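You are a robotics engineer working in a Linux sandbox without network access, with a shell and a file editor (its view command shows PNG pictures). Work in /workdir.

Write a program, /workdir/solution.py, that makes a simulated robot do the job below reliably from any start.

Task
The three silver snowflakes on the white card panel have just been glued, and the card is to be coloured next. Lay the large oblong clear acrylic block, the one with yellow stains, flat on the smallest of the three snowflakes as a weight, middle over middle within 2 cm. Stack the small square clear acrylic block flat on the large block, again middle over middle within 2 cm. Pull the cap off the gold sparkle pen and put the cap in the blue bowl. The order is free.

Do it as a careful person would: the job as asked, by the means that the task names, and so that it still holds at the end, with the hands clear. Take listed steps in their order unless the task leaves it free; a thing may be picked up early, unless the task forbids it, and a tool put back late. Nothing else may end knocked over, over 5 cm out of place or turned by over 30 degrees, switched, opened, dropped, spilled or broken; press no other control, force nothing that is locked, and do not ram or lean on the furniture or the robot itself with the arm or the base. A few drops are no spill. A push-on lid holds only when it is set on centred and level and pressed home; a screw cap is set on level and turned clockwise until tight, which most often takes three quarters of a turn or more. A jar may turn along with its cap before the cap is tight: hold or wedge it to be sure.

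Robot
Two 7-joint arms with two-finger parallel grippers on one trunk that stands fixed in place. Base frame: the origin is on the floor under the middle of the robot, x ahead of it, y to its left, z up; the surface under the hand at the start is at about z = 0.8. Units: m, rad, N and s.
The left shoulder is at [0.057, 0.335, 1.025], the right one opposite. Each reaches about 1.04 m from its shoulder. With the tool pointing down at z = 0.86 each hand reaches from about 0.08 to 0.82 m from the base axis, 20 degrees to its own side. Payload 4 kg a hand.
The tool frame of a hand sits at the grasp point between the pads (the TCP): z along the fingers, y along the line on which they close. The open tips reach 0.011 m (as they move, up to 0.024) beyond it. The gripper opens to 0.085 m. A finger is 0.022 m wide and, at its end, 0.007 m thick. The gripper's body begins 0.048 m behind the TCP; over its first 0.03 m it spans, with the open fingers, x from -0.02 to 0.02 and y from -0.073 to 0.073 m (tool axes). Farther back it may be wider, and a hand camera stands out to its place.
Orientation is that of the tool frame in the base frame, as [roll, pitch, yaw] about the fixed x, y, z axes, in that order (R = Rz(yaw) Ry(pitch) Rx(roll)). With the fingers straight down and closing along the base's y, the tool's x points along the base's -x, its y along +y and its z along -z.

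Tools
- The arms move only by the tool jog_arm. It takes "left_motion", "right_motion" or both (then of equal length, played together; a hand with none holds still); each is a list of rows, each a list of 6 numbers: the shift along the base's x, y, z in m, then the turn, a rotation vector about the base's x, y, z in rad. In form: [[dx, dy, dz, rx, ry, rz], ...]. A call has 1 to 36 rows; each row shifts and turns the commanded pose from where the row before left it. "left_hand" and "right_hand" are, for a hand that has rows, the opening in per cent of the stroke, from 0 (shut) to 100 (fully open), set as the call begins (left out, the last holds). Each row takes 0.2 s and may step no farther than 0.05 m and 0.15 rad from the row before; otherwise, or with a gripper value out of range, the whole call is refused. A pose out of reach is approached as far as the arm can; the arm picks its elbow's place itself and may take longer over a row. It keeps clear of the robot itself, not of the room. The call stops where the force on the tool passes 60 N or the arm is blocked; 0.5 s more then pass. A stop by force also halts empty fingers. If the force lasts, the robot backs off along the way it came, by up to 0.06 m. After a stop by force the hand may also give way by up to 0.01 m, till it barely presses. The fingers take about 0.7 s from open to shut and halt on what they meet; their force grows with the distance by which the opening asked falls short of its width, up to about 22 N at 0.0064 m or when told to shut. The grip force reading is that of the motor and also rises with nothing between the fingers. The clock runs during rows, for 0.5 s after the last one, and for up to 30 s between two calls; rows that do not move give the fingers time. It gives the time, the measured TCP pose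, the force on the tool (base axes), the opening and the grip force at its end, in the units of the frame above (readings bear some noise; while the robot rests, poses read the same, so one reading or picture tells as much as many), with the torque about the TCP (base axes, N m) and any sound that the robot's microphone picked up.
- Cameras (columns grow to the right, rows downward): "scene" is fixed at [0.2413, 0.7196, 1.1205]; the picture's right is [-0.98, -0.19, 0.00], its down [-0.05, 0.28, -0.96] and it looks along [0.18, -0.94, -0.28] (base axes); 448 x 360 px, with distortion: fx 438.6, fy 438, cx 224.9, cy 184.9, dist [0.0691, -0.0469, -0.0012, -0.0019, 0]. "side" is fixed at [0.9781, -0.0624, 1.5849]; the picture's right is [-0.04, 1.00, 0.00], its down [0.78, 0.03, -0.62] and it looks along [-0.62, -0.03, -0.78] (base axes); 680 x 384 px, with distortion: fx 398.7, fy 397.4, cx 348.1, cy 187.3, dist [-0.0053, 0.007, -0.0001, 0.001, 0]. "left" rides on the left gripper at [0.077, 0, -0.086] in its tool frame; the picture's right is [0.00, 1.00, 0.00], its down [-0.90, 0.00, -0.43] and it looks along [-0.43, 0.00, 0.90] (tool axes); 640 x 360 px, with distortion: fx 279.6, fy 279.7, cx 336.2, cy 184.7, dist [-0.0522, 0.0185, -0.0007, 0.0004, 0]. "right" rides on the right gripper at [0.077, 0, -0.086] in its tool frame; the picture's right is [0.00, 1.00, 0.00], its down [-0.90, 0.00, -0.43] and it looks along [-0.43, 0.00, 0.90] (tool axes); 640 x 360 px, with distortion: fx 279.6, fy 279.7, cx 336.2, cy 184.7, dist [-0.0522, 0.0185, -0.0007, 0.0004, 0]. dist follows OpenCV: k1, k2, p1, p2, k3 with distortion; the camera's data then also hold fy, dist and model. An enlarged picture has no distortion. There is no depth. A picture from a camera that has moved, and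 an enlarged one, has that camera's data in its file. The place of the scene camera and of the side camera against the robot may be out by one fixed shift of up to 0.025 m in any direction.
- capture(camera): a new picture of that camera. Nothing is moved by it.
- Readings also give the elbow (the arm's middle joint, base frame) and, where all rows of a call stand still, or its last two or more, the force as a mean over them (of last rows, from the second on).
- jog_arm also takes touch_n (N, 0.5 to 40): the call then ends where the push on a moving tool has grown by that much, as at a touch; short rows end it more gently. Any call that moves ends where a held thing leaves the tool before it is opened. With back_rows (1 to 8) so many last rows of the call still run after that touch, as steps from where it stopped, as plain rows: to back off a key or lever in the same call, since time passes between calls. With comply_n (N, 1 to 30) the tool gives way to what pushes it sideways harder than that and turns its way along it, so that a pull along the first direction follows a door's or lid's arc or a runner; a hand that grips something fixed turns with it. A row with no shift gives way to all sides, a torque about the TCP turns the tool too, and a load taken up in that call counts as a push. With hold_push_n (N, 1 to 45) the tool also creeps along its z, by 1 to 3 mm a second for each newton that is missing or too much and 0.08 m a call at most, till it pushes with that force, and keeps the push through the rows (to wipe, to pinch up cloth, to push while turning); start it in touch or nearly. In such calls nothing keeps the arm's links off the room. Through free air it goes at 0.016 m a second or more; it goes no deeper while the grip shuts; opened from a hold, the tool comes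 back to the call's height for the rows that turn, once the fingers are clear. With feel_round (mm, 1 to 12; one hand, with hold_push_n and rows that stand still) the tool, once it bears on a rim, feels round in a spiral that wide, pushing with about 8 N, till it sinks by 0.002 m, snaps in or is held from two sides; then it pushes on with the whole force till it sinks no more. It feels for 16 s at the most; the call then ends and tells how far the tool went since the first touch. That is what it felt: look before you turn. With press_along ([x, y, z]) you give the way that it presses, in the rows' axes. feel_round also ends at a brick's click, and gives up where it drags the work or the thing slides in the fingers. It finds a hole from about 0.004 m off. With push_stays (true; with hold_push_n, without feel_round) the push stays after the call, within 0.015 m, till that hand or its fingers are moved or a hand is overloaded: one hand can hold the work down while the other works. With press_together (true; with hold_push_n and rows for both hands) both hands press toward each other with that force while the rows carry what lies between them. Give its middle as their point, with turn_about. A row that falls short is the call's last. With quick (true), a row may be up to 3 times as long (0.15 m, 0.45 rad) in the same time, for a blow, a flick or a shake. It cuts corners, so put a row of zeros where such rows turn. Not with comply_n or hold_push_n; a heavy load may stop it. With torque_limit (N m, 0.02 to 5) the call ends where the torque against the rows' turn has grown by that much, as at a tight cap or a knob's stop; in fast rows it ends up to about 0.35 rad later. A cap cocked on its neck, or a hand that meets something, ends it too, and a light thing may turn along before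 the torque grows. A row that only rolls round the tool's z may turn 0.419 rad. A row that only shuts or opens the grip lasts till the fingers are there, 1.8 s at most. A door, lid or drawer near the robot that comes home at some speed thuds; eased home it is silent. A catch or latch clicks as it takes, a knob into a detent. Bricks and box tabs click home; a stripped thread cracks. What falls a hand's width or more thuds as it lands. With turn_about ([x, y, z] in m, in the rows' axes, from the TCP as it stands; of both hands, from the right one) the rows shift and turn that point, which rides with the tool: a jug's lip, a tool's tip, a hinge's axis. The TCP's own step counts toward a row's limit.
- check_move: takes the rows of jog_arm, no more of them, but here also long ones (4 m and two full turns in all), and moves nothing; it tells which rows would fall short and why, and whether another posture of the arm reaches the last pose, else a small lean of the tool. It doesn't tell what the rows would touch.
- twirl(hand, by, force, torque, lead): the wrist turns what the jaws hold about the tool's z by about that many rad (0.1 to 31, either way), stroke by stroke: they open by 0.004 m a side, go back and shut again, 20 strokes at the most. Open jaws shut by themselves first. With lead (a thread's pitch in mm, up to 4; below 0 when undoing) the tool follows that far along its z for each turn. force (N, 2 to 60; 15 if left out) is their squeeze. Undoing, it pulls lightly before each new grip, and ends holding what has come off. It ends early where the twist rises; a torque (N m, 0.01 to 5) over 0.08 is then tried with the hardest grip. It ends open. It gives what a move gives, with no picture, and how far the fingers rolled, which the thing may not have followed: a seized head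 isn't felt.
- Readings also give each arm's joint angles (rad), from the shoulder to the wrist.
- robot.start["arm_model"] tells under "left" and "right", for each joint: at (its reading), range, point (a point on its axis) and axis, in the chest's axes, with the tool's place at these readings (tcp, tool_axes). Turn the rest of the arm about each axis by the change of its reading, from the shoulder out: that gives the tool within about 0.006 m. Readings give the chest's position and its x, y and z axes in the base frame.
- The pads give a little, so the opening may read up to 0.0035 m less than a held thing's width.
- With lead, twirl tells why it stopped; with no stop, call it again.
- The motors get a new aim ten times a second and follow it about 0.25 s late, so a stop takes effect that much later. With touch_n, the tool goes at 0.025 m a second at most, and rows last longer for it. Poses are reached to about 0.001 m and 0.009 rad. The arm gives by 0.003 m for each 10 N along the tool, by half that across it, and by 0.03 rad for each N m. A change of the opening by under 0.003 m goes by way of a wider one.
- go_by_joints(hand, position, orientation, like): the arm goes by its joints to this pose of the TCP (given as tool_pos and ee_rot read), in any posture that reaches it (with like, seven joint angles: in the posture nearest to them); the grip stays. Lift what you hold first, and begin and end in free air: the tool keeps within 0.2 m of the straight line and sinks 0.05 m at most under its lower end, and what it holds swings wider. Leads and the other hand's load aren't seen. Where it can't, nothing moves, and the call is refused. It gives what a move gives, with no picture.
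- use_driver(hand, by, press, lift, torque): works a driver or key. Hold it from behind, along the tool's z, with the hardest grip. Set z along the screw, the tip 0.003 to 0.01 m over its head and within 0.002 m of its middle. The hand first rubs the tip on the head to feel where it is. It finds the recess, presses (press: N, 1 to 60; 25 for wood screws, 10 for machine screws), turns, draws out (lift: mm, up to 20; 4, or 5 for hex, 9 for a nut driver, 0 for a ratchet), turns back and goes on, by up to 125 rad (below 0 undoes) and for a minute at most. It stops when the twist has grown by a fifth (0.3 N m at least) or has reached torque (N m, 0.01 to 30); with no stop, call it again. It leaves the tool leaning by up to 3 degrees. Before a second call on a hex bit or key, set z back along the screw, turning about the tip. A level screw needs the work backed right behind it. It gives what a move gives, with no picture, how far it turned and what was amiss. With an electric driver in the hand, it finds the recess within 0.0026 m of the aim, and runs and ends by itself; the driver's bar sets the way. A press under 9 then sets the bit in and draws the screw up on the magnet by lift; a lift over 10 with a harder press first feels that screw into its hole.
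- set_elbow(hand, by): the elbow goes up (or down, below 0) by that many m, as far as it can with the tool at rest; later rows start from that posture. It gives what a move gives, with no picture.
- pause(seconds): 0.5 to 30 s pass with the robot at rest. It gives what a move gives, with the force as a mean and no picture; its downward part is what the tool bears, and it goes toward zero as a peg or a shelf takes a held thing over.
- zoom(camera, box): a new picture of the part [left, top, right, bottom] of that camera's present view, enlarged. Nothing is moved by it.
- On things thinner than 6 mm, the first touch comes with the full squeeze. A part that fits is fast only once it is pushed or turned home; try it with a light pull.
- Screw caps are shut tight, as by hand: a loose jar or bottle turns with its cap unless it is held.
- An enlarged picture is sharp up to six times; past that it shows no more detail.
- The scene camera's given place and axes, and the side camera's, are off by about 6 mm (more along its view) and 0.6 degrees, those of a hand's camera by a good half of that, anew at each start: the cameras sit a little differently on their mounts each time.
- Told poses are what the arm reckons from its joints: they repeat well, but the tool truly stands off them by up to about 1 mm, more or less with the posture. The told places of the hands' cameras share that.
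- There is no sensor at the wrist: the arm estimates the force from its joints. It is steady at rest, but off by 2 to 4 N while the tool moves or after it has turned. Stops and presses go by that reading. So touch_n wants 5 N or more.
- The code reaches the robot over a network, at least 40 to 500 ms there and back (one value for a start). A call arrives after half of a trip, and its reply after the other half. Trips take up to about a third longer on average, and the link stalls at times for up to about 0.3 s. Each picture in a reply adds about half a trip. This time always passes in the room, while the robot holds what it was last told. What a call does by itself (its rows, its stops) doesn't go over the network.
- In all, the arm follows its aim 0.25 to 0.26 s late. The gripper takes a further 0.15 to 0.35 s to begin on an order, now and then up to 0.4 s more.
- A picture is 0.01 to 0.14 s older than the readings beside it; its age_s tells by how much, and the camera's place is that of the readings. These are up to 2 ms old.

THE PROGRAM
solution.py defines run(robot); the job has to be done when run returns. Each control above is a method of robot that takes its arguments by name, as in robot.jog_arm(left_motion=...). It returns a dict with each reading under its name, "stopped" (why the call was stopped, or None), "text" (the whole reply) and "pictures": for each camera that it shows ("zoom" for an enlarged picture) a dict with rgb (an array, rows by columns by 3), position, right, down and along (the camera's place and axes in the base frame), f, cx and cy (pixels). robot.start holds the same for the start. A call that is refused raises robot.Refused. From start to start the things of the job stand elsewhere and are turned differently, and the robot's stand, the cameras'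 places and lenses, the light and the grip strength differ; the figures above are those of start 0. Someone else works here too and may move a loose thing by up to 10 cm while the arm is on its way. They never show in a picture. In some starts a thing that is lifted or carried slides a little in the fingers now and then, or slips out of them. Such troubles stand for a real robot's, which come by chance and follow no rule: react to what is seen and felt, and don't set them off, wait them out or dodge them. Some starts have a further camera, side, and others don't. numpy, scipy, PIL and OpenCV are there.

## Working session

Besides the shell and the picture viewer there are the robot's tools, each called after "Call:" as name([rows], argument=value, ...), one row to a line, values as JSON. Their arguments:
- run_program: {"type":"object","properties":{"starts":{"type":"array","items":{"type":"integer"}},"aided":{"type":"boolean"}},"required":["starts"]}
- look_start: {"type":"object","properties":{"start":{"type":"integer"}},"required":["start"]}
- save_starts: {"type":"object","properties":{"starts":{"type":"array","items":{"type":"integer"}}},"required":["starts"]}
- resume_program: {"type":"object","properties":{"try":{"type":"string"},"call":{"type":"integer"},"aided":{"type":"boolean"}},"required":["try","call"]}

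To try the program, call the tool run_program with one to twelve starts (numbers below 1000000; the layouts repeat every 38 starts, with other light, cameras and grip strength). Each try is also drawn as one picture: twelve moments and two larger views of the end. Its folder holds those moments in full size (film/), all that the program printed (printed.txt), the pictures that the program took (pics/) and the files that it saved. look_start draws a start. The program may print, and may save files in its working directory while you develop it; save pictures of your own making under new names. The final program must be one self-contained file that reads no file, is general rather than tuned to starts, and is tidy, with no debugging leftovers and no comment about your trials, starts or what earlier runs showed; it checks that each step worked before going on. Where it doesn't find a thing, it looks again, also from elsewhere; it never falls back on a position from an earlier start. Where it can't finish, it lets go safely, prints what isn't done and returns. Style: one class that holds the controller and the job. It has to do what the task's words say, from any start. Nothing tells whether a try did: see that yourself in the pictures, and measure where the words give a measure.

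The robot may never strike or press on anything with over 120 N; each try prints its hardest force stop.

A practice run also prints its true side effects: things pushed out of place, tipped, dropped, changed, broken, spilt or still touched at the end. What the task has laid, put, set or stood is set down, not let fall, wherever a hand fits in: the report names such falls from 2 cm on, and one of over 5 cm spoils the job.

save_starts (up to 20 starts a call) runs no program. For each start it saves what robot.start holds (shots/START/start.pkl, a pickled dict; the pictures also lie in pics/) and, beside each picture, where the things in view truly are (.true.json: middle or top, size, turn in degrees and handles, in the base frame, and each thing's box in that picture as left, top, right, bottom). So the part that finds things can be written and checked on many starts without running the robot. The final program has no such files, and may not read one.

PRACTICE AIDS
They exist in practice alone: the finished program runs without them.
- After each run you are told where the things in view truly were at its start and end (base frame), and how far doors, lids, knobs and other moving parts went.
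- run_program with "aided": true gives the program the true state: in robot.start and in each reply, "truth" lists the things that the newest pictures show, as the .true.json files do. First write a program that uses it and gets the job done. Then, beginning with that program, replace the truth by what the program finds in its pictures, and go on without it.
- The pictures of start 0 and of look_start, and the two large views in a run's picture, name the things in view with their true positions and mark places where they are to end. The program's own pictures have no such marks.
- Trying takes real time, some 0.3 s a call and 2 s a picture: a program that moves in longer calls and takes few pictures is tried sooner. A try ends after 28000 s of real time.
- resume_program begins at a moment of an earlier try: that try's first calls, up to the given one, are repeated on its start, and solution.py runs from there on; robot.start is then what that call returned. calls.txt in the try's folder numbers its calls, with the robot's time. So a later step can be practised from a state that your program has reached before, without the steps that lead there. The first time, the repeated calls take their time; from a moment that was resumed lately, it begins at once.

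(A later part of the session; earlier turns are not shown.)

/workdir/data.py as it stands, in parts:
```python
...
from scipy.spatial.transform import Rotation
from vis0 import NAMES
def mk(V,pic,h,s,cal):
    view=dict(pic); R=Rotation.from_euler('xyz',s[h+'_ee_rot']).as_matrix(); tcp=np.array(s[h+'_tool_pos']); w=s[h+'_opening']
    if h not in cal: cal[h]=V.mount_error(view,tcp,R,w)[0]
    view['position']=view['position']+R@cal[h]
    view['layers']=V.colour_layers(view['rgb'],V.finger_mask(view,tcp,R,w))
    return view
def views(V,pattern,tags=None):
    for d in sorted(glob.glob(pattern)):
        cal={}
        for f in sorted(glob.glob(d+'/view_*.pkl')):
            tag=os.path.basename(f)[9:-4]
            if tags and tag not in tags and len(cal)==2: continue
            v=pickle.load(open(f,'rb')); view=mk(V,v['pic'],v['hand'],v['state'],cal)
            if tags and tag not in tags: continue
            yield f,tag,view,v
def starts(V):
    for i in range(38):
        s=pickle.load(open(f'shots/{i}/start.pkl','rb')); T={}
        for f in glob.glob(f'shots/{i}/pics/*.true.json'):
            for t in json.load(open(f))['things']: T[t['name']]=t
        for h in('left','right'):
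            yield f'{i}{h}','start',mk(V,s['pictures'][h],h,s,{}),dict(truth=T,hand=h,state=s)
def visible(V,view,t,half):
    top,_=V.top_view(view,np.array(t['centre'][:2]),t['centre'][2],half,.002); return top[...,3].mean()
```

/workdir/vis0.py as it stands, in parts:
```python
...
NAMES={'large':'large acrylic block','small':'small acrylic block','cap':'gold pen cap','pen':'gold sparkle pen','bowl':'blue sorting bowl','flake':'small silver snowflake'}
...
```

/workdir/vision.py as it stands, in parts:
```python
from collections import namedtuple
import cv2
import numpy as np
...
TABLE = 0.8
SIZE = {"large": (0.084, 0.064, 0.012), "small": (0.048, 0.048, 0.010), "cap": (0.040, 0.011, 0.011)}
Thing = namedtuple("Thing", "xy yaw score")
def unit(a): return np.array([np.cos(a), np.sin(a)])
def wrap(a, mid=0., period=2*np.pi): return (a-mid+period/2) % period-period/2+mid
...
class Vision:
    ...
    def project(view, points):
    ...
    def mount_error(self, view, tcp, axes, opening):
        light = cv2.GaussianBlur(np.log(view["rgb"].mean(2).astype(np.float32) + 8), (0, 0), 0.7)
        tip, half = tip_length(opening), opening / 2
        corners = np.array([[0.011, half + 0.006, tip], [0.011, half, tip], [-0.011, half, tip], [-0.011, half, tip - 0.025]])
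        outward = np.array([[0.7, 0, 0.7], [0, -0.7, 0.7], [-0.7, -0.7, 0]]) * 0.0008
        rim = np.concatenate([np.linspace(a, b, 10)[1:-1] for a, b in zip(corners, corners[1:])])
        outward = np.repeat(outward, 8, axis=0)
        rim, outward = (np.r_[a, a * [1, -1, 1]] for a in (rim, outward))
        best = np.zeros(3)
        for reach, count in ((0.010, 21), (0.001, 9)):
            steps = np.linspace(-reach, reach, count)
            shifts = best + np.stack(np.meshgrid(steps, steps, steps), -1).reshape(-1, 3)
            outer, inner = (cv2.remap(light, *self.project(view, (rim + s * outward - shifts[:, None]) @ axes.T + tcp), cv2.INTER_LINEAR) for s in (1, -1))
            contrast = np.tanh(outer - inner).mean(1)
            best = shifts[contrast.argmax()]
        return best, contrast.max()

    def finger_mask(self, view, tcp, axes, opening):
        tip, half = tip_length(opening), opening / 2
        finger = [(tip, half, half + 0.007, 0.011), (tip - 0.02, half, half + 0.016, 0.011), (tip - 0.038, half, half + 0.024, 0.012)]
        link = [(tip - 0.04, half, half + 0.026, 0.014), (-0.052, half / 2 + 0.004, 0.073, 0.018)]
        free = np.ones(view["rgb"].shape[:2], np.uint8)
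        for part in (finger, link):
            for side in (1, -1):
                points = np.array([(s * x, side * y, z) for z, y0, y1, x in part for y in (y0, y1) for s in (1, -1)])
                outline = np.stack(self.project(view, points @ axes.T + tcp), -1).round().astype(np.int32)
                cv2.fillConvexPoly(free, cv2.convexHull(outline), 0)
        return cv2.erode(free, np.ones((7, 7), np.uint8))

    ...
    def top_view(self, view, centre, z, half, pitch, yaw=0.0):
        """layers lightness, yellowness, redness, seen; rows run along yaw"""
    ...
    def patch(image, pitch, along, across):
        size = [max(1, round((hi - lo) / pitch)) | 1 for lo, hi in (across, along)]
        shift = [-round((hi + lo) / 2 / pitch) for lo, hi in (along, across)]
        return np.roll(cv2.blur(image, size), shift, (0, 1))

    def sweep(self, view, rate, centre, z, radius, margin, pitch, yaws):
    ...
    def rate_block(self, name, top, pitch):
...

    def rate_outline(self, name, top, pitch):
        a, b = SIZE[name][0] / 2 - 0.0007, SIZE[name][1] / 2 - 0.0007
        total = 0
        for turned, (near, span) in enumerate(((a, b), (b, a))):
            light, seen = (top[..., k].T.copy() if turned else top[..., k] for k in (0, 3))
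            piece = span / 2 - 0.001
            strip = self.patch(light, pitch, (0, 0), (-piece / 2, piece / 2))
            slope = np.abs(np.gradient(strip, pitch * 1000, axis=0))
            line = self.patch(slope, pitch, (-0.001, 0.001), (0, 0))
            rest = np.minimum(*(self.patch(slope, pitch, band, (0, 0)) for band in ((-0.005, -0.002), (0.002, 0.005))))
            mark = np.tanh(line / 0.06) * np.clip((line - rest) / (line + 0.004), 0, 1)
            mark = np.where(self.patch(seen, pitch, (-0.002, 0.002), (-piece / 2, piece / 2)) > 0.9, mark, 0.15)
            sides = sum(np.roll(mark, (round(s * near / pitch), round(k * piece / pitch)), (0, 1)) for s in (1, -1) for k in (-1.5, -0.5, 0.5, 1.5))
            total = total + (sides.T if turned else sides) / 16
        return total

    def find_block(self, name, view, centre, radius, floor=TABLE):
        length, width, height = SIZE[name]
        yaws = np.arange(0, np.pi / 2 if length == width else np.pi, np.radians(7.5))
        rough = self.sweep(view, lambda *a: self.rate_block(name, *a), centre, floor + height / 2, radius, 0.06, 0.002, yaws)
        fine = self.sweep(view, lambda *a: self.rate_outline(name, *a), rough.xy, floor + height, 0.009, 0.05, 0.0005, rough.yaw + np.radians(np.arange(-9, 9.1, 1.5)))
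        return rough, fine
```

```bash
cd /workdir; python3 - <<'E'
import re
s=open('vision.py').read()
a=s.index('        best = np.zeros(3)\n'); b=s.index('    def finger_mask')
s=s[:a]+'''        outer, inner = (cv2.remap(light, *self.project(view, (rim + s * outward - SHIFTS[:, None]) @ axes.T + tcp), cv2.INTER_LINEAR) for s in (1, -1))
        return np.tanh(outer - inner).mean(1) - (np.linalg.norm(SHIFTS, axis=1) / 0.04) ** 2

'''+s[b:]
s=s.replace('Thing = ','SHIFTS = np.stack(np.meshgrid(*[np.linspace(-0.009, 0.009, 25)] * 3), -1).reshape(-1, 3)\nThing = ',1)
open('vision.py','w').write(s)
s=open('data.py').read()
s=s.replace("    if h not in cal: cal[h]=V.mount_error(view,tcp,R,w)[0]\n    view['position']=view['position']+R@cal[h]\n","    if w>.084 and 'dist' in view: cal[h]=cal.get(h,0)+V.mount_error(view,tcp,R,w)\n    view['shift']=SHIFTS[cal[h].argmax()]; view['raw']=view['position']; view['position']=view['position']+R@view['shift']\n")
s=s.replace("            if tags and tag not in tags and len(cal)==2: continue\n","")
s=s.replace("        cal={}\n","        cal={}; s0=pickle.load(open('shots/%d/start.pkl'%int(d.split('start')[-1]),'rb')) if int(d.split('start')[-1])<38 else None\n        for h in ('left','right') if s0 else (): mk(V,s0['pictures'][h],h,s0,cal)\n")
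s=s.replace("from vis0","from vision import SHIFTS\nfrom vis0")
open('data.py','w').write(s)
E
cat > t1.py <<'E'
from vision import *
from data import *
import time,collections
np.set_printoptions(precision=1,suppress=True,linewidth=200)
V=Vision()
for f,tag,view,v in views(V,'runs/006_start[1234578]',['large_high','small_high','small_low']):
    n=tag.split('_')[0]; t=v['truth'][NAMES[n]]; c=np.array(t['centre'][:2])
    r,fi=V.find_block(n,view,c,.03,t['foot_top_z'][0])
    B=np.array([-view['down'][:2],view['right'][:2]])
    print(f[9:],v['hand'].ljust(5),view['shift']*1000,'err',B@(fi.xy-c)*1000,'raw',B@(fi.xy-c+view['raw'][:2]-view['position'][:2])*1000)
E
time python3 t1.py
```

```text
start1/view_003_large_high.pkl right [ 1.5  1.5 -1.5] err [1.  0.5] raw [ 0.4 -1. ]
start1/view_012_small_high.pkl right [ 1.5  1.5 -2.3] err [0.5 1. ] raw [ 0.3 -0.5]
start1/view_013_small_low.pkl right [ 1.5  1.5 -2.3] err [1.6 0.4] raw [ 1.3 -1.1]
start2/view_003_large_high.pkl right [3.  0.7 0. ] err [-1.  1.] raw [-3.6  0.3]
start2/view_005_large_high.pkl right [2.2 1.5 0. ] err [-1.5  1.5] raw [-3.5  0. ]
start2/view_014_small_high.pkl right [2.2 1.5 0. ] err [0.3 3.5] raw [-1.7  2. ]
start2/view_015_small_low.pkl right [2.2 1.5 0. ] err [1.3 3.9] raw [-0.7  2.4]
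start3/view_003_large_high.pkl left  [ 3.  -1.5  7.5] err [ 2.5 -0. ] raw [-3.6  1.5]
start3/view_005_large_high.pkl right [ 2.2 -1.5 -3.8] err [1.6 0.6] raw [1.4 2.1]
start3/view_014_small_high.pkl right [ 2.2 -1.5 -3.8] err [ 2.  -1.5] raw [ 1.8 -0. ]
start3/view_015_small_low.pkl right [ 2.2 -1.5 -3.8] err [ 1.5 -2. ] raw [ 1.3 -0.5]
start4/view_003_large_high.pkl left  [3.  3.  1.5] err [ 2.  -8.5] raw [ -1.3 -11.5]
start4/view_012_small_high.pkl right [1.5 2.2 3.8] err [1.3 0.7] raw [-1.8 -1.6]
start4/view_013_small_low.pkl right [1.5 2.2 3.8] err [ 1.3 -0.5] raw [-1.8 -2.8]
start5/view_003_large_high.pkl left  [5.2 3.  1.5] err [4.5 5.5] raw [-0.8  2.5]
start5/view_012_small_high.pkl right [1.5 3.  2.2] err [0.1 2.5] raw [-2.3 -0.5]
start5/view_013_small_low.pkl right [1.5 3.  2.2] err [-2.5  0.1] raw [-4.9 -2.9]
start5/view_014_small_high.pkl right [2.2 3.  3.8] err [1.7 2.2] raw [-2.  -0.8]
start5/view_015_small_low.pkl right [2.2 3.  3.8] err [1.5 3.3] raw [-2.3  0.3]
start7/view_003_large_high.pkl left  [ 2.2 -1.5 -0.8] err [1.5 0. ] raw [-0.1  1.5]
start7/view_008_large_high.pkl left  [ 2.2 -1.5 -0.8] err [0.5 0.5] raw [-1.1  2. ]
start7/view_014_large_high.pkl left  [ 2.2 -1.5 -0.8] err [1.  0.5] raw [-0.6  2. ]
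start7/view_023_small_high.pkl right [ 0.7 -0.8 -3. ] err [0.5 1.8] raw [1.3 2.6]
start7/view_024_small_low.pkl right [ 0.7 -0.8 -3. ] err [-1.1  0.4] raw [-0.3  1.1]
start8/view_003_large_high.pkl right [-0.8  3.  -0.8] err [ 1.5 -0.5] raw [ 2.5 -3.5]
start8/view_012_small_high.pkl right [-2.3  3.   2.2] err [-0.7  3.3] raw [0.2 0.3]
start8/view_013_small_low.pkl right [-2.3  3.   2.2] err [0.1 2.3] raw [ 1.1 -0.7]
real	0m44.527s
user	0m35.521s
sys	0m5.626s
```

```bash
cd /workdir; python3 - <<'E'
s=open('vision.py').read()
a=s.index('    def rate_outline')
s=s[:a]+'''    def rate_outline(self, name, top, pitch):
        a, b = SIZE[name][0] / 2 - 0.0008, SIZE[name][1] / 2 - 0.0008
        total = 0
        for turned, (near, span) in enumerate(((a, b), (b, a))):
            light, seen = (top[..., k].T.copy() if turned else top[..., k] for k in (0, 3))
            piece = span / 2 - 0.001
            strip = self.patch(light, pitch, (0, 0), (-piece / 2, piece / 2))
            gap = round(0.001 / pitch)
            bend = np.abs(2 * strip - np.roll(strip, gap, 0) - np.roll(strip, -gap, 0))
            line = self.patch(bend, pitch, (-0.0012, 0.0012), (0, 0))
            rest = np.minimum(*(self.patch(bend, pitch, band, (0, 0)) for band in ((-0.006, -0.002), (0.002, 0.006))))
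            mark = np.tanh(line / 0.04) * np.clip((line - rest) / (line + 0.004), 0, 1)
            mark = np.where(self.patch(seen, pitch, (-0.002, 0.002), (-piece / 2, piece / 2)) > 0.9, mark, 0.15)
            for s in (1, -1):
                side = sum(np.roll(mark, (round(s * near / pitch), round(k * piece / pitch)), (0, 1)) for k in (-1.5, -0.5, 0.5, 1.5)) / 4
                total = total + np.sqrt(side.T if turned else side) / 4
        return total ** 2

    def find_block(self, name, view, centre, radius, floor=TABLE):
        length, width, height = SIZE[name]
        yaws = np.arange(0, np.pi / 2 if length == width else np.pi, np.radians(7.5))
        rough = self.sweep(view, lambda *a: self.rate_block(name, *a), centre, floor + height / 2, radius, 0.06, 0.002, yaws)
        fine = self.sweep(view, lambda *a: self.rate_outline(name, *a), rough.xy, floor + height, 0.012, 0.05, 0.0005, rough.yaw + np.radians(np.arange(-9, 9.1, 1.5)))
        return rough, fine

    def against_flanks(self, top, pitch, along):
        core = self.patch(top, pitch, along, (-0.004, 0.004))
        flanks = [self.patch(top, pitch, along, band) for band in ((-0.014, -0.008), (0.008, 0.014))]
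        seen = np.minimum(core[..., 3], np.minimum(flanks[0][..., 3], flanks[1][..., 3])) > 0.9
        yellower = core[..., 1] - np.maximum(flanks[0][..., 1], flanks[1][..., 1])
        darker = (flanks[0][..., 0] + flanks[1][..., 0]) / 2 - core[..., 0]
        return np.maximum(yellower, 0) * seen, np.maximum(darker, 0) * seen

    def rate_pen(self, top, pitch):
        barrel = sum(np.tanh(self.against_flanks(top, pitch, (lo, lo + 0.02))[0] / 0.4) for lo in (-0.04, -0.02, 0, 0.02)) / 4
        bands = sum(np.tanh(self.against_flanks(top, pitch, band)[1] / 0.8) for band in ((-0.052, -0.041), (0.041, 0.052))) / 2
        return np.sqrt(barrel * bands)

    def find_pen(self, view, centre, radius):
        z = TABLE + 0.0055
        rough = self.sweep(view, self.rate_pen, centre, z, radius, 0.06, 0.002, np.radians(np.arange(0, 180, 6)))
        pen = self.sweep(view, self.rate_pen, rough.xy, z, 0.006, 0.06, 0.0005, rough.yaw + np.radians(np.arange(-5, 5.1, 1)))
        ends = [self.gold_at(view, pen.xy, pen.yaw + turn, (0.055, 0.07)) for turn in (0, np.pi)]
        return pen._replace(yaw=pen.yaw + np.pi * np.argmax(ends))

    def gold_at(self, view, xy, yaw, along):
        top, _ = self.top_view(view, xy + unit(yaw) * np.mean(along), TABLE + 0.0055, 0.02, 0.0005, yaw)
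        half = (along[1] - along[0]) / 2
        yellower, darker = self.against_flanks(top, 0.0005, (-half, half))
        middle = len(top) // 2
        return float(yellower[middle, middle] + darker[middle, middle] / 2)

    def rate_cap(self, top, pitch):
        pieces = [np.tanh(self.against_flanks(top, pitch, (lo, lo + 0.0125))[0] / 0.4) for lo in (-0.019, -0.006, 0.0065)]
        ends = [np.tanh(np.maximum(self.patch(top[..., 1], pitch, inner, (-0.004, 0.004)) - self.patch(top[..., 1], pitch, outer, (-0.004, 0.004)), 0) / 0.4)
                for inner, outer in (((-0.019, -0.01), (-0.029, -0.022)), ((0.01, 0.019), (0.022, 0.029)))]
        return np.prod(pieces + ends, axis=0) ** 0.2

    def find_cap(self, view, centre, radius, floor=TABLE):
        z = floor + 0.0055
        rough = self.sweep(view, self.rate_cap, centre, z, radius, 0.035, 0.002, np.radians(np.arange(0, 180, 10)))
        return self.sweep(view, self.rate_cap, rough.xy, z, 0.005, 0.035, 0.0005, rough.yaw + np.radians(np.arange(-10, 10.1, 2)))

    def rate_bowl(self, top, pitch):
        soft = cv2.GaussianBlur(top, (0, 0), 0.002 / pitch)
        total = seen = 0
        for angle in np.arange(32) * np.pi / 16:
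            inner, outer = (np.roll(soft, np.round(-unit(angle) * r / pitch).astype(int), (0, 1)) for r in (0.0505, 0.0575))
            both = np.minimum(inner[..., 3], outer[..., 3]) > 0.9
            total = total + both * np.tanh((outer[..., 2] - inner[..., 2]) / 0.3)
            seen = seen + both
        return total / np.maximum(seen, 22)

    def find_bowl(self, view, centre, radius):
        return self.sweep(view, self.rate_bowl, centre, TABLE + 0.04, radius, 0.065, 0.0015, [0.0])

    def find_flakes(self, view, centre, radius):
        pitch = 0.001
        top, xy = self.top_view(view, centre, TABLE + 0.004, radius + 0.12, pitch)
        light = cv2.GaussianBlur(top[..., 0], (0, 0), 0.8)
        paper = cv2.morphologyEx(cv2.medianBlur(light, 5), cv2.MORPH_CLOSE, cv2.getStructuringElement(cv2.MORPH_ELLIPSE, (13, 13)))
        lace = np.clip((paper - light - 0.08) / 0.15, 0, 1) * top[..., 3]
        lace = cv2.GaussianBlur(lace, (0, 0), 1.5)
        peaks = []
        for r in (17, 24, 33):
            y, x = np.mgrid[-r - 7:r + 8, -r - 7:r + 8]
            d, sector = np.hypot(x, y), ((np.arctan2(y, x) / np.pi + 1) * 3).astype(int) % 6
            mean = lambda m: cv2.filter2D(lace, -1, (m / m.sum()).astype(np.float32))
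            fill = np.mean([np.sqrt(np.clip(mean((d < r) & (d > r / 3) & (sector == k)), 0, 0.5)) for k in range(6)], 0) ** 2
            score = (fill - mean((d > r + 1) & (d < r + 6))) / (fill + 0.1)
            at = np.argwhere((score == cv2.dilate(score, np.ones((9, 9)))) & (score > 0.1))
            peaks.append(sorted(((score[tuple(p)], xy[tuple(p)], r * pitch) for p in at), key=lambda p: -p[0])[:25])
        best = Thing(centre, 0.0, 0.0)
        for trio in itertools.product(*peaks):
            score = np.prod([p[0] for p in trio]) ** (1 / 3)
            if score > best.score and np.linalg.norm(trio[0][1] - centre) <= radius and all(0 < np.linalg.norm(a[1] - b[1]) - a[2] - b[2] < 0.06 for a, b in itertools.combinations(trio, 2)):
                best = Thing(trio[0][1], 0.0, float(score))
        return best
'''
s=s.replace('import cv2','import itertools\nimport cv2')
open('vision.py','w').write(s)
E
cat > t2.py <<'E'
from vision import *
from data import *
import time,collections,sys,itertools
np.set_printoptions(precision=1,suppress=True,linewidth=200)
V=Vision(); R=collections.defaultdict(list); what=sys.argv[1].split(',')
W={'pen':['survey','card','pen_high','pen_low','pen_after','start'],'cap':['pen_after','cap_high','cap_low','bowl_done'],'bowl':['survey','bowl_over','bowl_done','start'],'flake':['card','large_short','large_laid','small_laid','start'],'large':['survey','start','large_high','large_laid'],'small':['survey','start','small_high']}
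tags=sum((W[w] for w in what),[])
for f,tag,view,v in itertools.chain(views(V,'runs/006_start[1234578]',tags),starts(V) if 'start' in tags else []):
    for n in what:
        if tag not in W[n] or NAMES[n] not in v['truth']: continue
        t=v['truth'][NAMES[n]]; c=np.array(t['centre'][:2]); yaw=0
        if n=='pen': c=c-[0,.017]
        if n=='cap' and tag=='bowl_done' and t['centre'][2]<.81: continue
        half={'pen':(.012,.09),'cap':.02,'bowl':.05,'flake':.02,'large':.04,'small':.03}[n]
        if n=='flake': vis=min(visible(V,view,v['truth'].get(k+' silver snowflake',t),.02) for k in('small','medium','large'))
        else: vis=visible(V,view,dict(centre=[*c,t['centre'][2]]),half)
        wide=tag in('start','survey','card')
        cen,rad=(view['position'][:2]+view['along'][:2]*.3,.42) if wide else (c+.01,.12)
        if np.linalg.norm(c-cen)>rad: continue
        t0=time.time()
        if n=='pen': r=V.find_pen(view,cen,rad); yaw=np.degrees(wrap(r.yaw-np.pi/2))
        if n=='cap': r=V.find_cap(view,cen,rad,t['foot_top_z'][0]); yaw=np.degrees(wrap(r.yaw-np.pi/2,0,np.pi))*(tag!='bowl_done')
        if n=='bowl': r=V.find_bowl(view,cen,rad)
        if n=='flake': r=V.find_flakes(view,cen,rad)
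        extra=0
        if n in('large','small'):
            r0,r=V.find_block(n,view,cen,rad,t['foot_top_z'][0]); extra=r.score*100; r=r._replace(score=r0.score); yaw=np.degrees(wrap(r.yaw-np.radians(t['yaw']),0,np.pi/2 if n=='small' else np.pi))
        if n=='pen': extra=100*V.gold_at(view,r.xy,r.yaw,(.08,.09))
        e=np.linalg.norm(r.xy-c)*1000
        key=(n,tag,'ok' if e<15 else 'MISS' if vis>.97 else 'unseen')
        if key[2]=='MISS': print(key,f,round(r.score,2),r.xy*1000,c*1000)
        if key[2]=='ok' and vis<=.97: key=(n,tag,'part')
        R[key].append([r.score*100,e,abs(yaw),extra,time.time()-t0])
for k,r in sorted(R.items()): print(str(k).ljust(34),len(r),'min',np.min(r,0),'med',np.median(r,0),'max',np.max(r,0))
E
export OMP_NUM_THREADS=1; (python3 t2.py pen,cap,bowl > o1.txt 2>&1 &  python3 t2.py flake,large,small > o2.txt 2>&1; wait); cat o1.txt o2.txt
```

```text
Still running in the background as job /tmp/bash_jobs.1000/aefef5f33bbb (pid 1789).
```

```bash
cd /workdir; cat /tmp/bash_jobs.1000/aefef5f33bbb/rc 2>/dev/null; wc -l o1.txt o2.txt; cat vision.py
```

```text
  23 o1.txt
   0 o2.txt
  23 total
from collections import namedtuple
import itertools
import cv2
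import numpy as np
from scipy.spatial.transform import Rotation

TABLE = 0.8
SIZE = {"large": (0.084, 0.064, 0.012), "small": (0.048, 0.048, 0.010), "cap": (0.040, 0.011, 0.011)}
SHIFTS = np.stack(np.meshgrid(*[np.linspace(-0.009, 0.009, 25)] * 3), -1).reshape(-1, 3)
Thing = namedtuple("Thing", "xy yaw score")

def unit(a): return np.array([np.cos(a), np.sin(a)])
def wrap(a, mid=0., period=2*np.pi): return (a-mid+period/2) % period-period/2+mid
def tip_length(w): return np.sqrt(.05715**2-(w/2-.0049)**2)-.0324

class Vision:
    @staticmethod
    def project(view, points):
        d = points - view["position"]
        depth = np.maximum(d @ view["along"], 1e-3)
        x = np.clip(d @ view["right"] / depth, -2, 2)
        y = np.clip(d @ view["down"] / depth, -2, 2)
        k1, k2, p1, p2, k3 = view.get("dist", np.zeros(5))
        r = x * x + y * y
        gain = 1 + r * (k1 + r * (k2 + r * k3))
        u = view["f"] * (x * gain + 2 * p1 * x * y + p2 * (r + 2 * x * x)) + view["cx"]
        v = view.get("fy", view["f"]) * (y * gain + p1 * (r + 2 * y * y) + 2 * p2 * x * y) + view["cy"]
        return u.astype(np.float32), v.astype(np.float32)

    def mount_error(self, view, tcp, axes, opening):
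        light = cv2.GaussianBlur(np.log(view["rgb"].mean(2).astype(np.float32) + 8), (0, 0), 0.7)
        tip, half = tip_length(opening), opening / 2
        corners = np.array([[0.011, half + 0.006, tip], [0.011, half, tip], [-0.011, half, tip], [-0.011, half, tip - 0.025]])
        outward = np.array([[0.7, 0, 0.7], [0, -0.7, 0.7], [-0.7, -0.7, 0]]) * 0.0008
        rim = np.concatenate([np.linspace(a, b, 10)[1:-1] for a, b in zip(corners, corners[1:])])
        outward = np.repeat(outward, 8, axis=0)
        rim, outward = (np.r_[a, a * [1, -1, 1]] for a in (rim, outward))
        outer, inner = (cv2.remap(light, *self.project(view, (rim + s * outward - SHIFTS[:, None]) @ axes.T + tcp), cv2.INTER_LINEAR) for s in (1, -1))
        return np.tanh(outer - inner).mean(1) - (np.linalg.norm(SHIFTS, axis=1) / 0.04) ** 2

    def finger_mask(self, view, tcp, axes, opening):
        tip, half = tip_length(opening), opening / 2
        finger = [(tip, half, half + 0.007, 0.011), (tip - 0.02, half, half + 0.016, 0.011), (tip - 0.038, half, half + 0.024, 0.012)]
        link = [(tip - 0.04, half, half + 0.026, 0.014), (-0.052, half / 2 + 0.004, 0.073, 0.018)]
        free = np.ones(view["rgb"].shape[:2], np.uint8)
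        for part in (finger, link):
            for side in (1, -1):
                points = np.array([(s * x, side * y, z) for z, y0, y1, x in part for y in (y0, y1) for s in (1, -1)])
                outline = np.stack(self.project(view, points @ axes.T + tcp), -1).round().astype(np.int32)
                cv2.fillConvexPoly(free, cv2.convexHull(outline), 0)
        return cv2.erode(free, np.ones((7, 7), np.uint8))

    @staticmethod
    def colour_layers(rgb, free):
        r, g, b = np.log(rgb.astype(np.float32) + 6).transpose(2, 0, 1)
        return np.dstack([(r + g + b) / 3, (r + g) / 2 - b, r - g, free.astype(np.float32)])

    def top_view(self, view, centre, z, half, pitch, yaw=0.0):
        """layers lightness, yellowness, redness, seen; rows run along yaw"""
        a, b = (np.arange(-round(h / pitch), round(h / pitch) + 1) * pitch for h in np.broadcast_to(half, 2))
        xy = centre + a[:, None, None] * unit(yaw) + b[None, :, None] * unit(yaw + np.pi / 2)
        u, v = self.project(view, np.dstack([xy, np.full(xy.shape[:2], z)]))
        blur = max(0.4, 0.4 * pitch * view["f"] / (view["position"][2] - z))
        if view.get("blur") != blur:
            view["blur"], view["soft"] = blur, cv2.GaussianBlur(view["layers"], (0, 0), blur)
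        top = cv2.remap(view["soft"], u, v, cv2.INTER_LINEAR, borderMode=cv2.BORDER_REPLICATE)
        rows, cols = view["layers"].shape[:2]
        top[..., 3] = (top[..., 3] > 0.9) & (u > 0) & (u < cols - 1) & (v > 0) & (v < rows - 1)
        return top, xy

    @staticmethod
    def patch(image, pitch, along, across):
        size = [max(1, round((hi - lo) / pitch)) | 1 for lo, hi in (across, along)]
        shift = [-round((hi + lo) / 2 / pitch) for lo, hi in (along, across)]
        return np.roll(cv2.blur(image, size), shift, (0, 1))

    def sweep(self, view, rate, centre, z, radius, margin, pitch, yaws):
        best = Thing(centre, 0.0, -np.inf)
        for yaw in yaws:
            top, xy = self.top_view(view, centre, z, radius + margin, pitch, yaw)
            score = np.where(np.linalg.norm(xy - centre, axis=2) <= radius, rate(top, pitch), -np.inf)
            at = np.unravel_index(score.argmax(), score.shape)
            if score[at] > best.score:
                best = Thing(xy[at], yaw, float(score[at]))
        return best

    def rate_block(self, name, top, pitch):
        a, b = SIZE[name][0] / 2, SIZE[name][1] / 2
        total = 0
        for turned, (near, span) in enumerate(((a, b), (b, a))):
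            for s in (1, -1):
                for part in ((-span + 0.002, 0), (0, span - 0.002)):
                    inner, outer = (self.patch(top, pitch, *(sorted((s * (near + lo), s * (near + hi))), part)[::1 - 2 * turned]) for lo, hi in ((-0.007, -0.001), (0.003, 0.009)))
                    step = outer - inner
                    clear = np.exp(-(step[..., 1] / 0.25) ** 4 - (step[..., 2] / 0.12) ** 4 - (step[..., 0] / 0.75) ** 4)
                    seen = np.minimum(inner[..., 3], outer[..., 3]) > 0.9
                    total = total + np.where(seen, np.tanh(np.maximum(step[..., 0], 0) / 0.16) * clear, 0.2) / 8
        around = cv2.medianBlur(np.clip(top[..., 1] * 80 + 100, 0, 255).astype(np.uint8), round(0.03 / pitch) | 1)
        stain = np.clip((top[..., 1] - (around - 100.0) / 80 - 0.15) / 0.25, 0, 1).astype(np.float32) * top[..., 3]
        stained = np.minimum(self.patch(stain, pitch, (-0.016, 0.016), (-0.012, 0.012)) / 0.12, 1)
        return total * (0.6 + 0.4 * stained if name == "large" else 1 - 0.5 * stained)

    def rate_outline(self, name, top, pitch):
        a, b = SIZE[name][0] / 2 - 0.0008, SIZE[name][1] / 2 - 0.0008
        total = 0
        for turned, (near, span) in enumerate(((a, b), (b, a))):
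            light, seen = (top[..., k].T.copy() if turned else top[..., k] for k in (0, 3))
            piece = span / 2 - 0.001
            strip = self.patch(light, pitch, (0, 0), (-piece / 2, piece / 2))
            gap = round(0.001 / pitch)
            bend = np.abs(2 * strip - np.roll(strip, gap, 0) - np.roll(strip, -gap, 0))
            line = self.patch(bend, pitch, (-0.0012, 0.0012), (0, 0))
            rest = np.minimum(*(self.patch(bend, pitch, band, (0, 0)) for band in ((-0.006, -0.002), (0.002, 0.006))))
            mark = np.tanh(line / 0.04) * np.clip((line - rest) / (line + 0.004), 0, 1)
            mark = np.where(self.patch(seen, pitch, (-0.002, 0.002), (-piece / 2, piece / 2)) > 0.9, mark, 0.15)
            for s in (1, -1):
                side = sum(np.roll(mark, (round(s * near / pitch), round(k * piece / pitch)), (0, 1)) for k in (-1.5, -0.5, 0.5, 1.5)) / 4
                total = total + np.sqrt(side.T if turned else side) / 4
        return total ** 2

    def find_block(self, name, view, centre, radius, floor=TABLE):
        length, width, height = SIZE[name]
        yaws = np.arange(0, np.pi / 2 if length == width else np.pi, np.radians(7.5))
        rough = self.sweep(view, lambda *a: self.rate_block(name, *a), centre, floor + height / 2, radius, 0.06, 0.002, yaws)
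        fine = self.sweep(view, lambda *a: self.rate_outline(name, *a), rough.xy, floor + height, 0.012, 0.05, 0.0005, rough.yaw + np.radians(np.arange(-9, 9.1, 1.5)))
        return rough, fine

    def against_flanks(self, top, pitch, along):
        core = self.patch(top, pitch, along, (-0.004, 0.004))
        flanks = [self.patch(top, pitch, along, band) for band in ((-0.014, -0.008), (0.008, 0.014))]
        seen = np.minimum(core[..., 3], np.minimum(flanks[0][..., 3], flanks[1][..., 3])) > 0.9
        yellower = core[..., 1] - np.maximum(flanks[0][..., 1], flanks[1][..., 1])
        darker = (flanks[0][..., 0] + flanks[1][..., 0]) / 2 - core[..., 0]
        return np.maximum(yellower, 0) * seen, np.maximum(darker, 0) * seen

    def rate_pen(self, top, pitch):
        barrel = sum(np.tanh(self.against_flanks(top, pitch, (lo, lo + 0.02))[0] / 0.4) for lo in (-0.04, -0.02, 0, 0.02)) / 4
        bands = sum(np.tanh(self.against_flanks(top, pitch, band)[1] / 0.8) for band in ((-0.052, -0.041), (0.041, 0.052))) / 2
        return np.sqrt(barrel * bands)

    def find_pen(self, view, centre, radius):
        z = TABLE + 0.0055
        rough = self.sweep(view, self.rate_pen, centre, z, radius, 0.06, 0.002, np.radians(np.arange(0, 180, 6)))
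        pen = self.sweep(view, self.rate_pen, rough.xy, z, 0.006, 0.06, 0.0005, rough.yaw + np.radians(np.arange(-5, 5.1, 1)))
        ends = [self.gold_at(view, pen.xy, pen.yaw + turn, (0.055, 0.07)) for turn in (0, np.pi)]
        return pen._replace(yaw=pen.yaw + np.pi * np.argmax(ends))

    def gold_at(self, view, xy, yaw, along):
        top, _ = self.top_view(view, xy + unit(yaw) * np.mean(along), TABLE + 0.0055, 0.02, 0.0005, yaw)
        half = (along[1] - along[0]) / 2
        yellower, darker = self.against_flanks(top, 0.0005, (-half, half))
        middle = len(top) // 2
        return float(yellower[middle, middle] + darker[middle, middle] / 2)

    def rate_cap(self, top, pitch):
        pieces = [np.tanh(self.against_flanks(top, pitch, (lo, lo + 0.0125))[0] / 0.4) for lo in (-0.019, -0.006, 0.0065)]
        ends = [np.tanh(np.maximum(self.patch(top[..., 1], pitch, inner, (-0.004, 0.004)) - self.patch(top[..., 1], pitch, outer, (-0.004, 0.004)), 0) / 0.4)
                for inner, outer in (((-0.019, -0.01), (-0.029, -0.022)), ((0.01, 0.019), (0.022, 0.029)))]
        return np.prod(pieces + ends, axis=0) ** 0.2

    def find_cap(self, view, centre, radius, floor=TABLE):
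        z = floor + 0.0055
        rough = self.sweep(view, self.rate_cap, centre, z, radius, 0.035, 0.002, np.radians(np.arange(0, 180, 10)))
        return self.sweep(view, self.rate_cap, rough.xy, z, 0.005, 0.035, 0.0005, rough.yaw + np.radians(np.arange(-10, 10.1, 2)))

    def rate_bowl(self, top, pitch):
        soft = cv2.GaussianBlur(top, (0, 0), 0.002 / pitch)
        total = seen = 0
        for angle in np.arange(32) * np.pi / 16:
            inner, outer = (np.roll(soft, np.round(-unit(angle) * r / pitch).astype(int), (0, 1)) for r in (0.0505, 0.0575))
            both = np.minimum(inner[..., 3], outer[..., 3]) > 0.9
            total = total + both * np.tanh((outer[..., 2] - inner[..., 2]) / 0.3)
            seen = seen + both
        return total / np.maximum(seen, 22)

    def find_bowl(self, view, centre, radius):
        return self.sweep(view, self.rate_bowl, centre, TABLE + 0.04, radius, 0.065, 0.0015, [0.0])

    def find_flakes(self, view, centre, radius):
        pitch = 0.001
        top, xy = self.top_view(view, centre, TABLE + 0.004, radius + 0.12, pitch)
        light = cv2.GaussianBlur(top[..., 0], (0, 0), 0.8)
        paper = cv2.morphologyEx(cv2.medianBlur(light, 5), cv2.MORPH_CLOSE, cv2.getStructuringElement(cv2.MORPH_ELLIPSE, (13, 13)))
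        lace = np.clip((paper - light - 0.08) / 0.15, 0, 1) * top[..., 3]
        lace = cv2.GaussianBlur(lace, (0, 0), 1.5)
        peaks = []
        for r in (17, 24, 33):
            y, x = np.mgrid[-r - 7:r + 8, -r - 7:r + 8]
            d, sector = np.hypot(x, y), ((np.arctan2(y, x) / np.pi + 1) * 3).astype(int) % 6
            mean = lambda m: cv2.filter2D(lace, -1, (m / m.sum()).astype(np.float32))
            fill = np.mean([np.sqrt(np.clip(mean((d < r) & (d > r / 3) & (sector == k)), 0, 0.5)) for k in range(6)], 0) ** 2
            score = (fill - mean((d > r + 1) & (d < r + 6))) / (fill + 0.1)
            at = np.argwhere((score == cv2.dilate(score, np.ones((9, 9)))) & (score > 0.1))
            peaks.append(sorted(((score[tuple(p)], xy[tuple(p)], r * pitch) for p in at), key=lambda p: -p[0])[:25])
        best = Thing(centre, 0.0, 0.0)
        for trio in itertools.product(*peaks):
            score = np.prod([p[0] for p in trio]) ** (1 / 3)
            if score > best.score and np.linalg.norm(trio[0][1] - centre) <= radius and all(0 < np.linalg.norm(a[1] - b[1]) - a[2] - b[2] < 0.06 for a, b in itertools.combinations(trio, 2)):
                best = Thing(trio[0][1], 0.0, float(score))
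        return best
```

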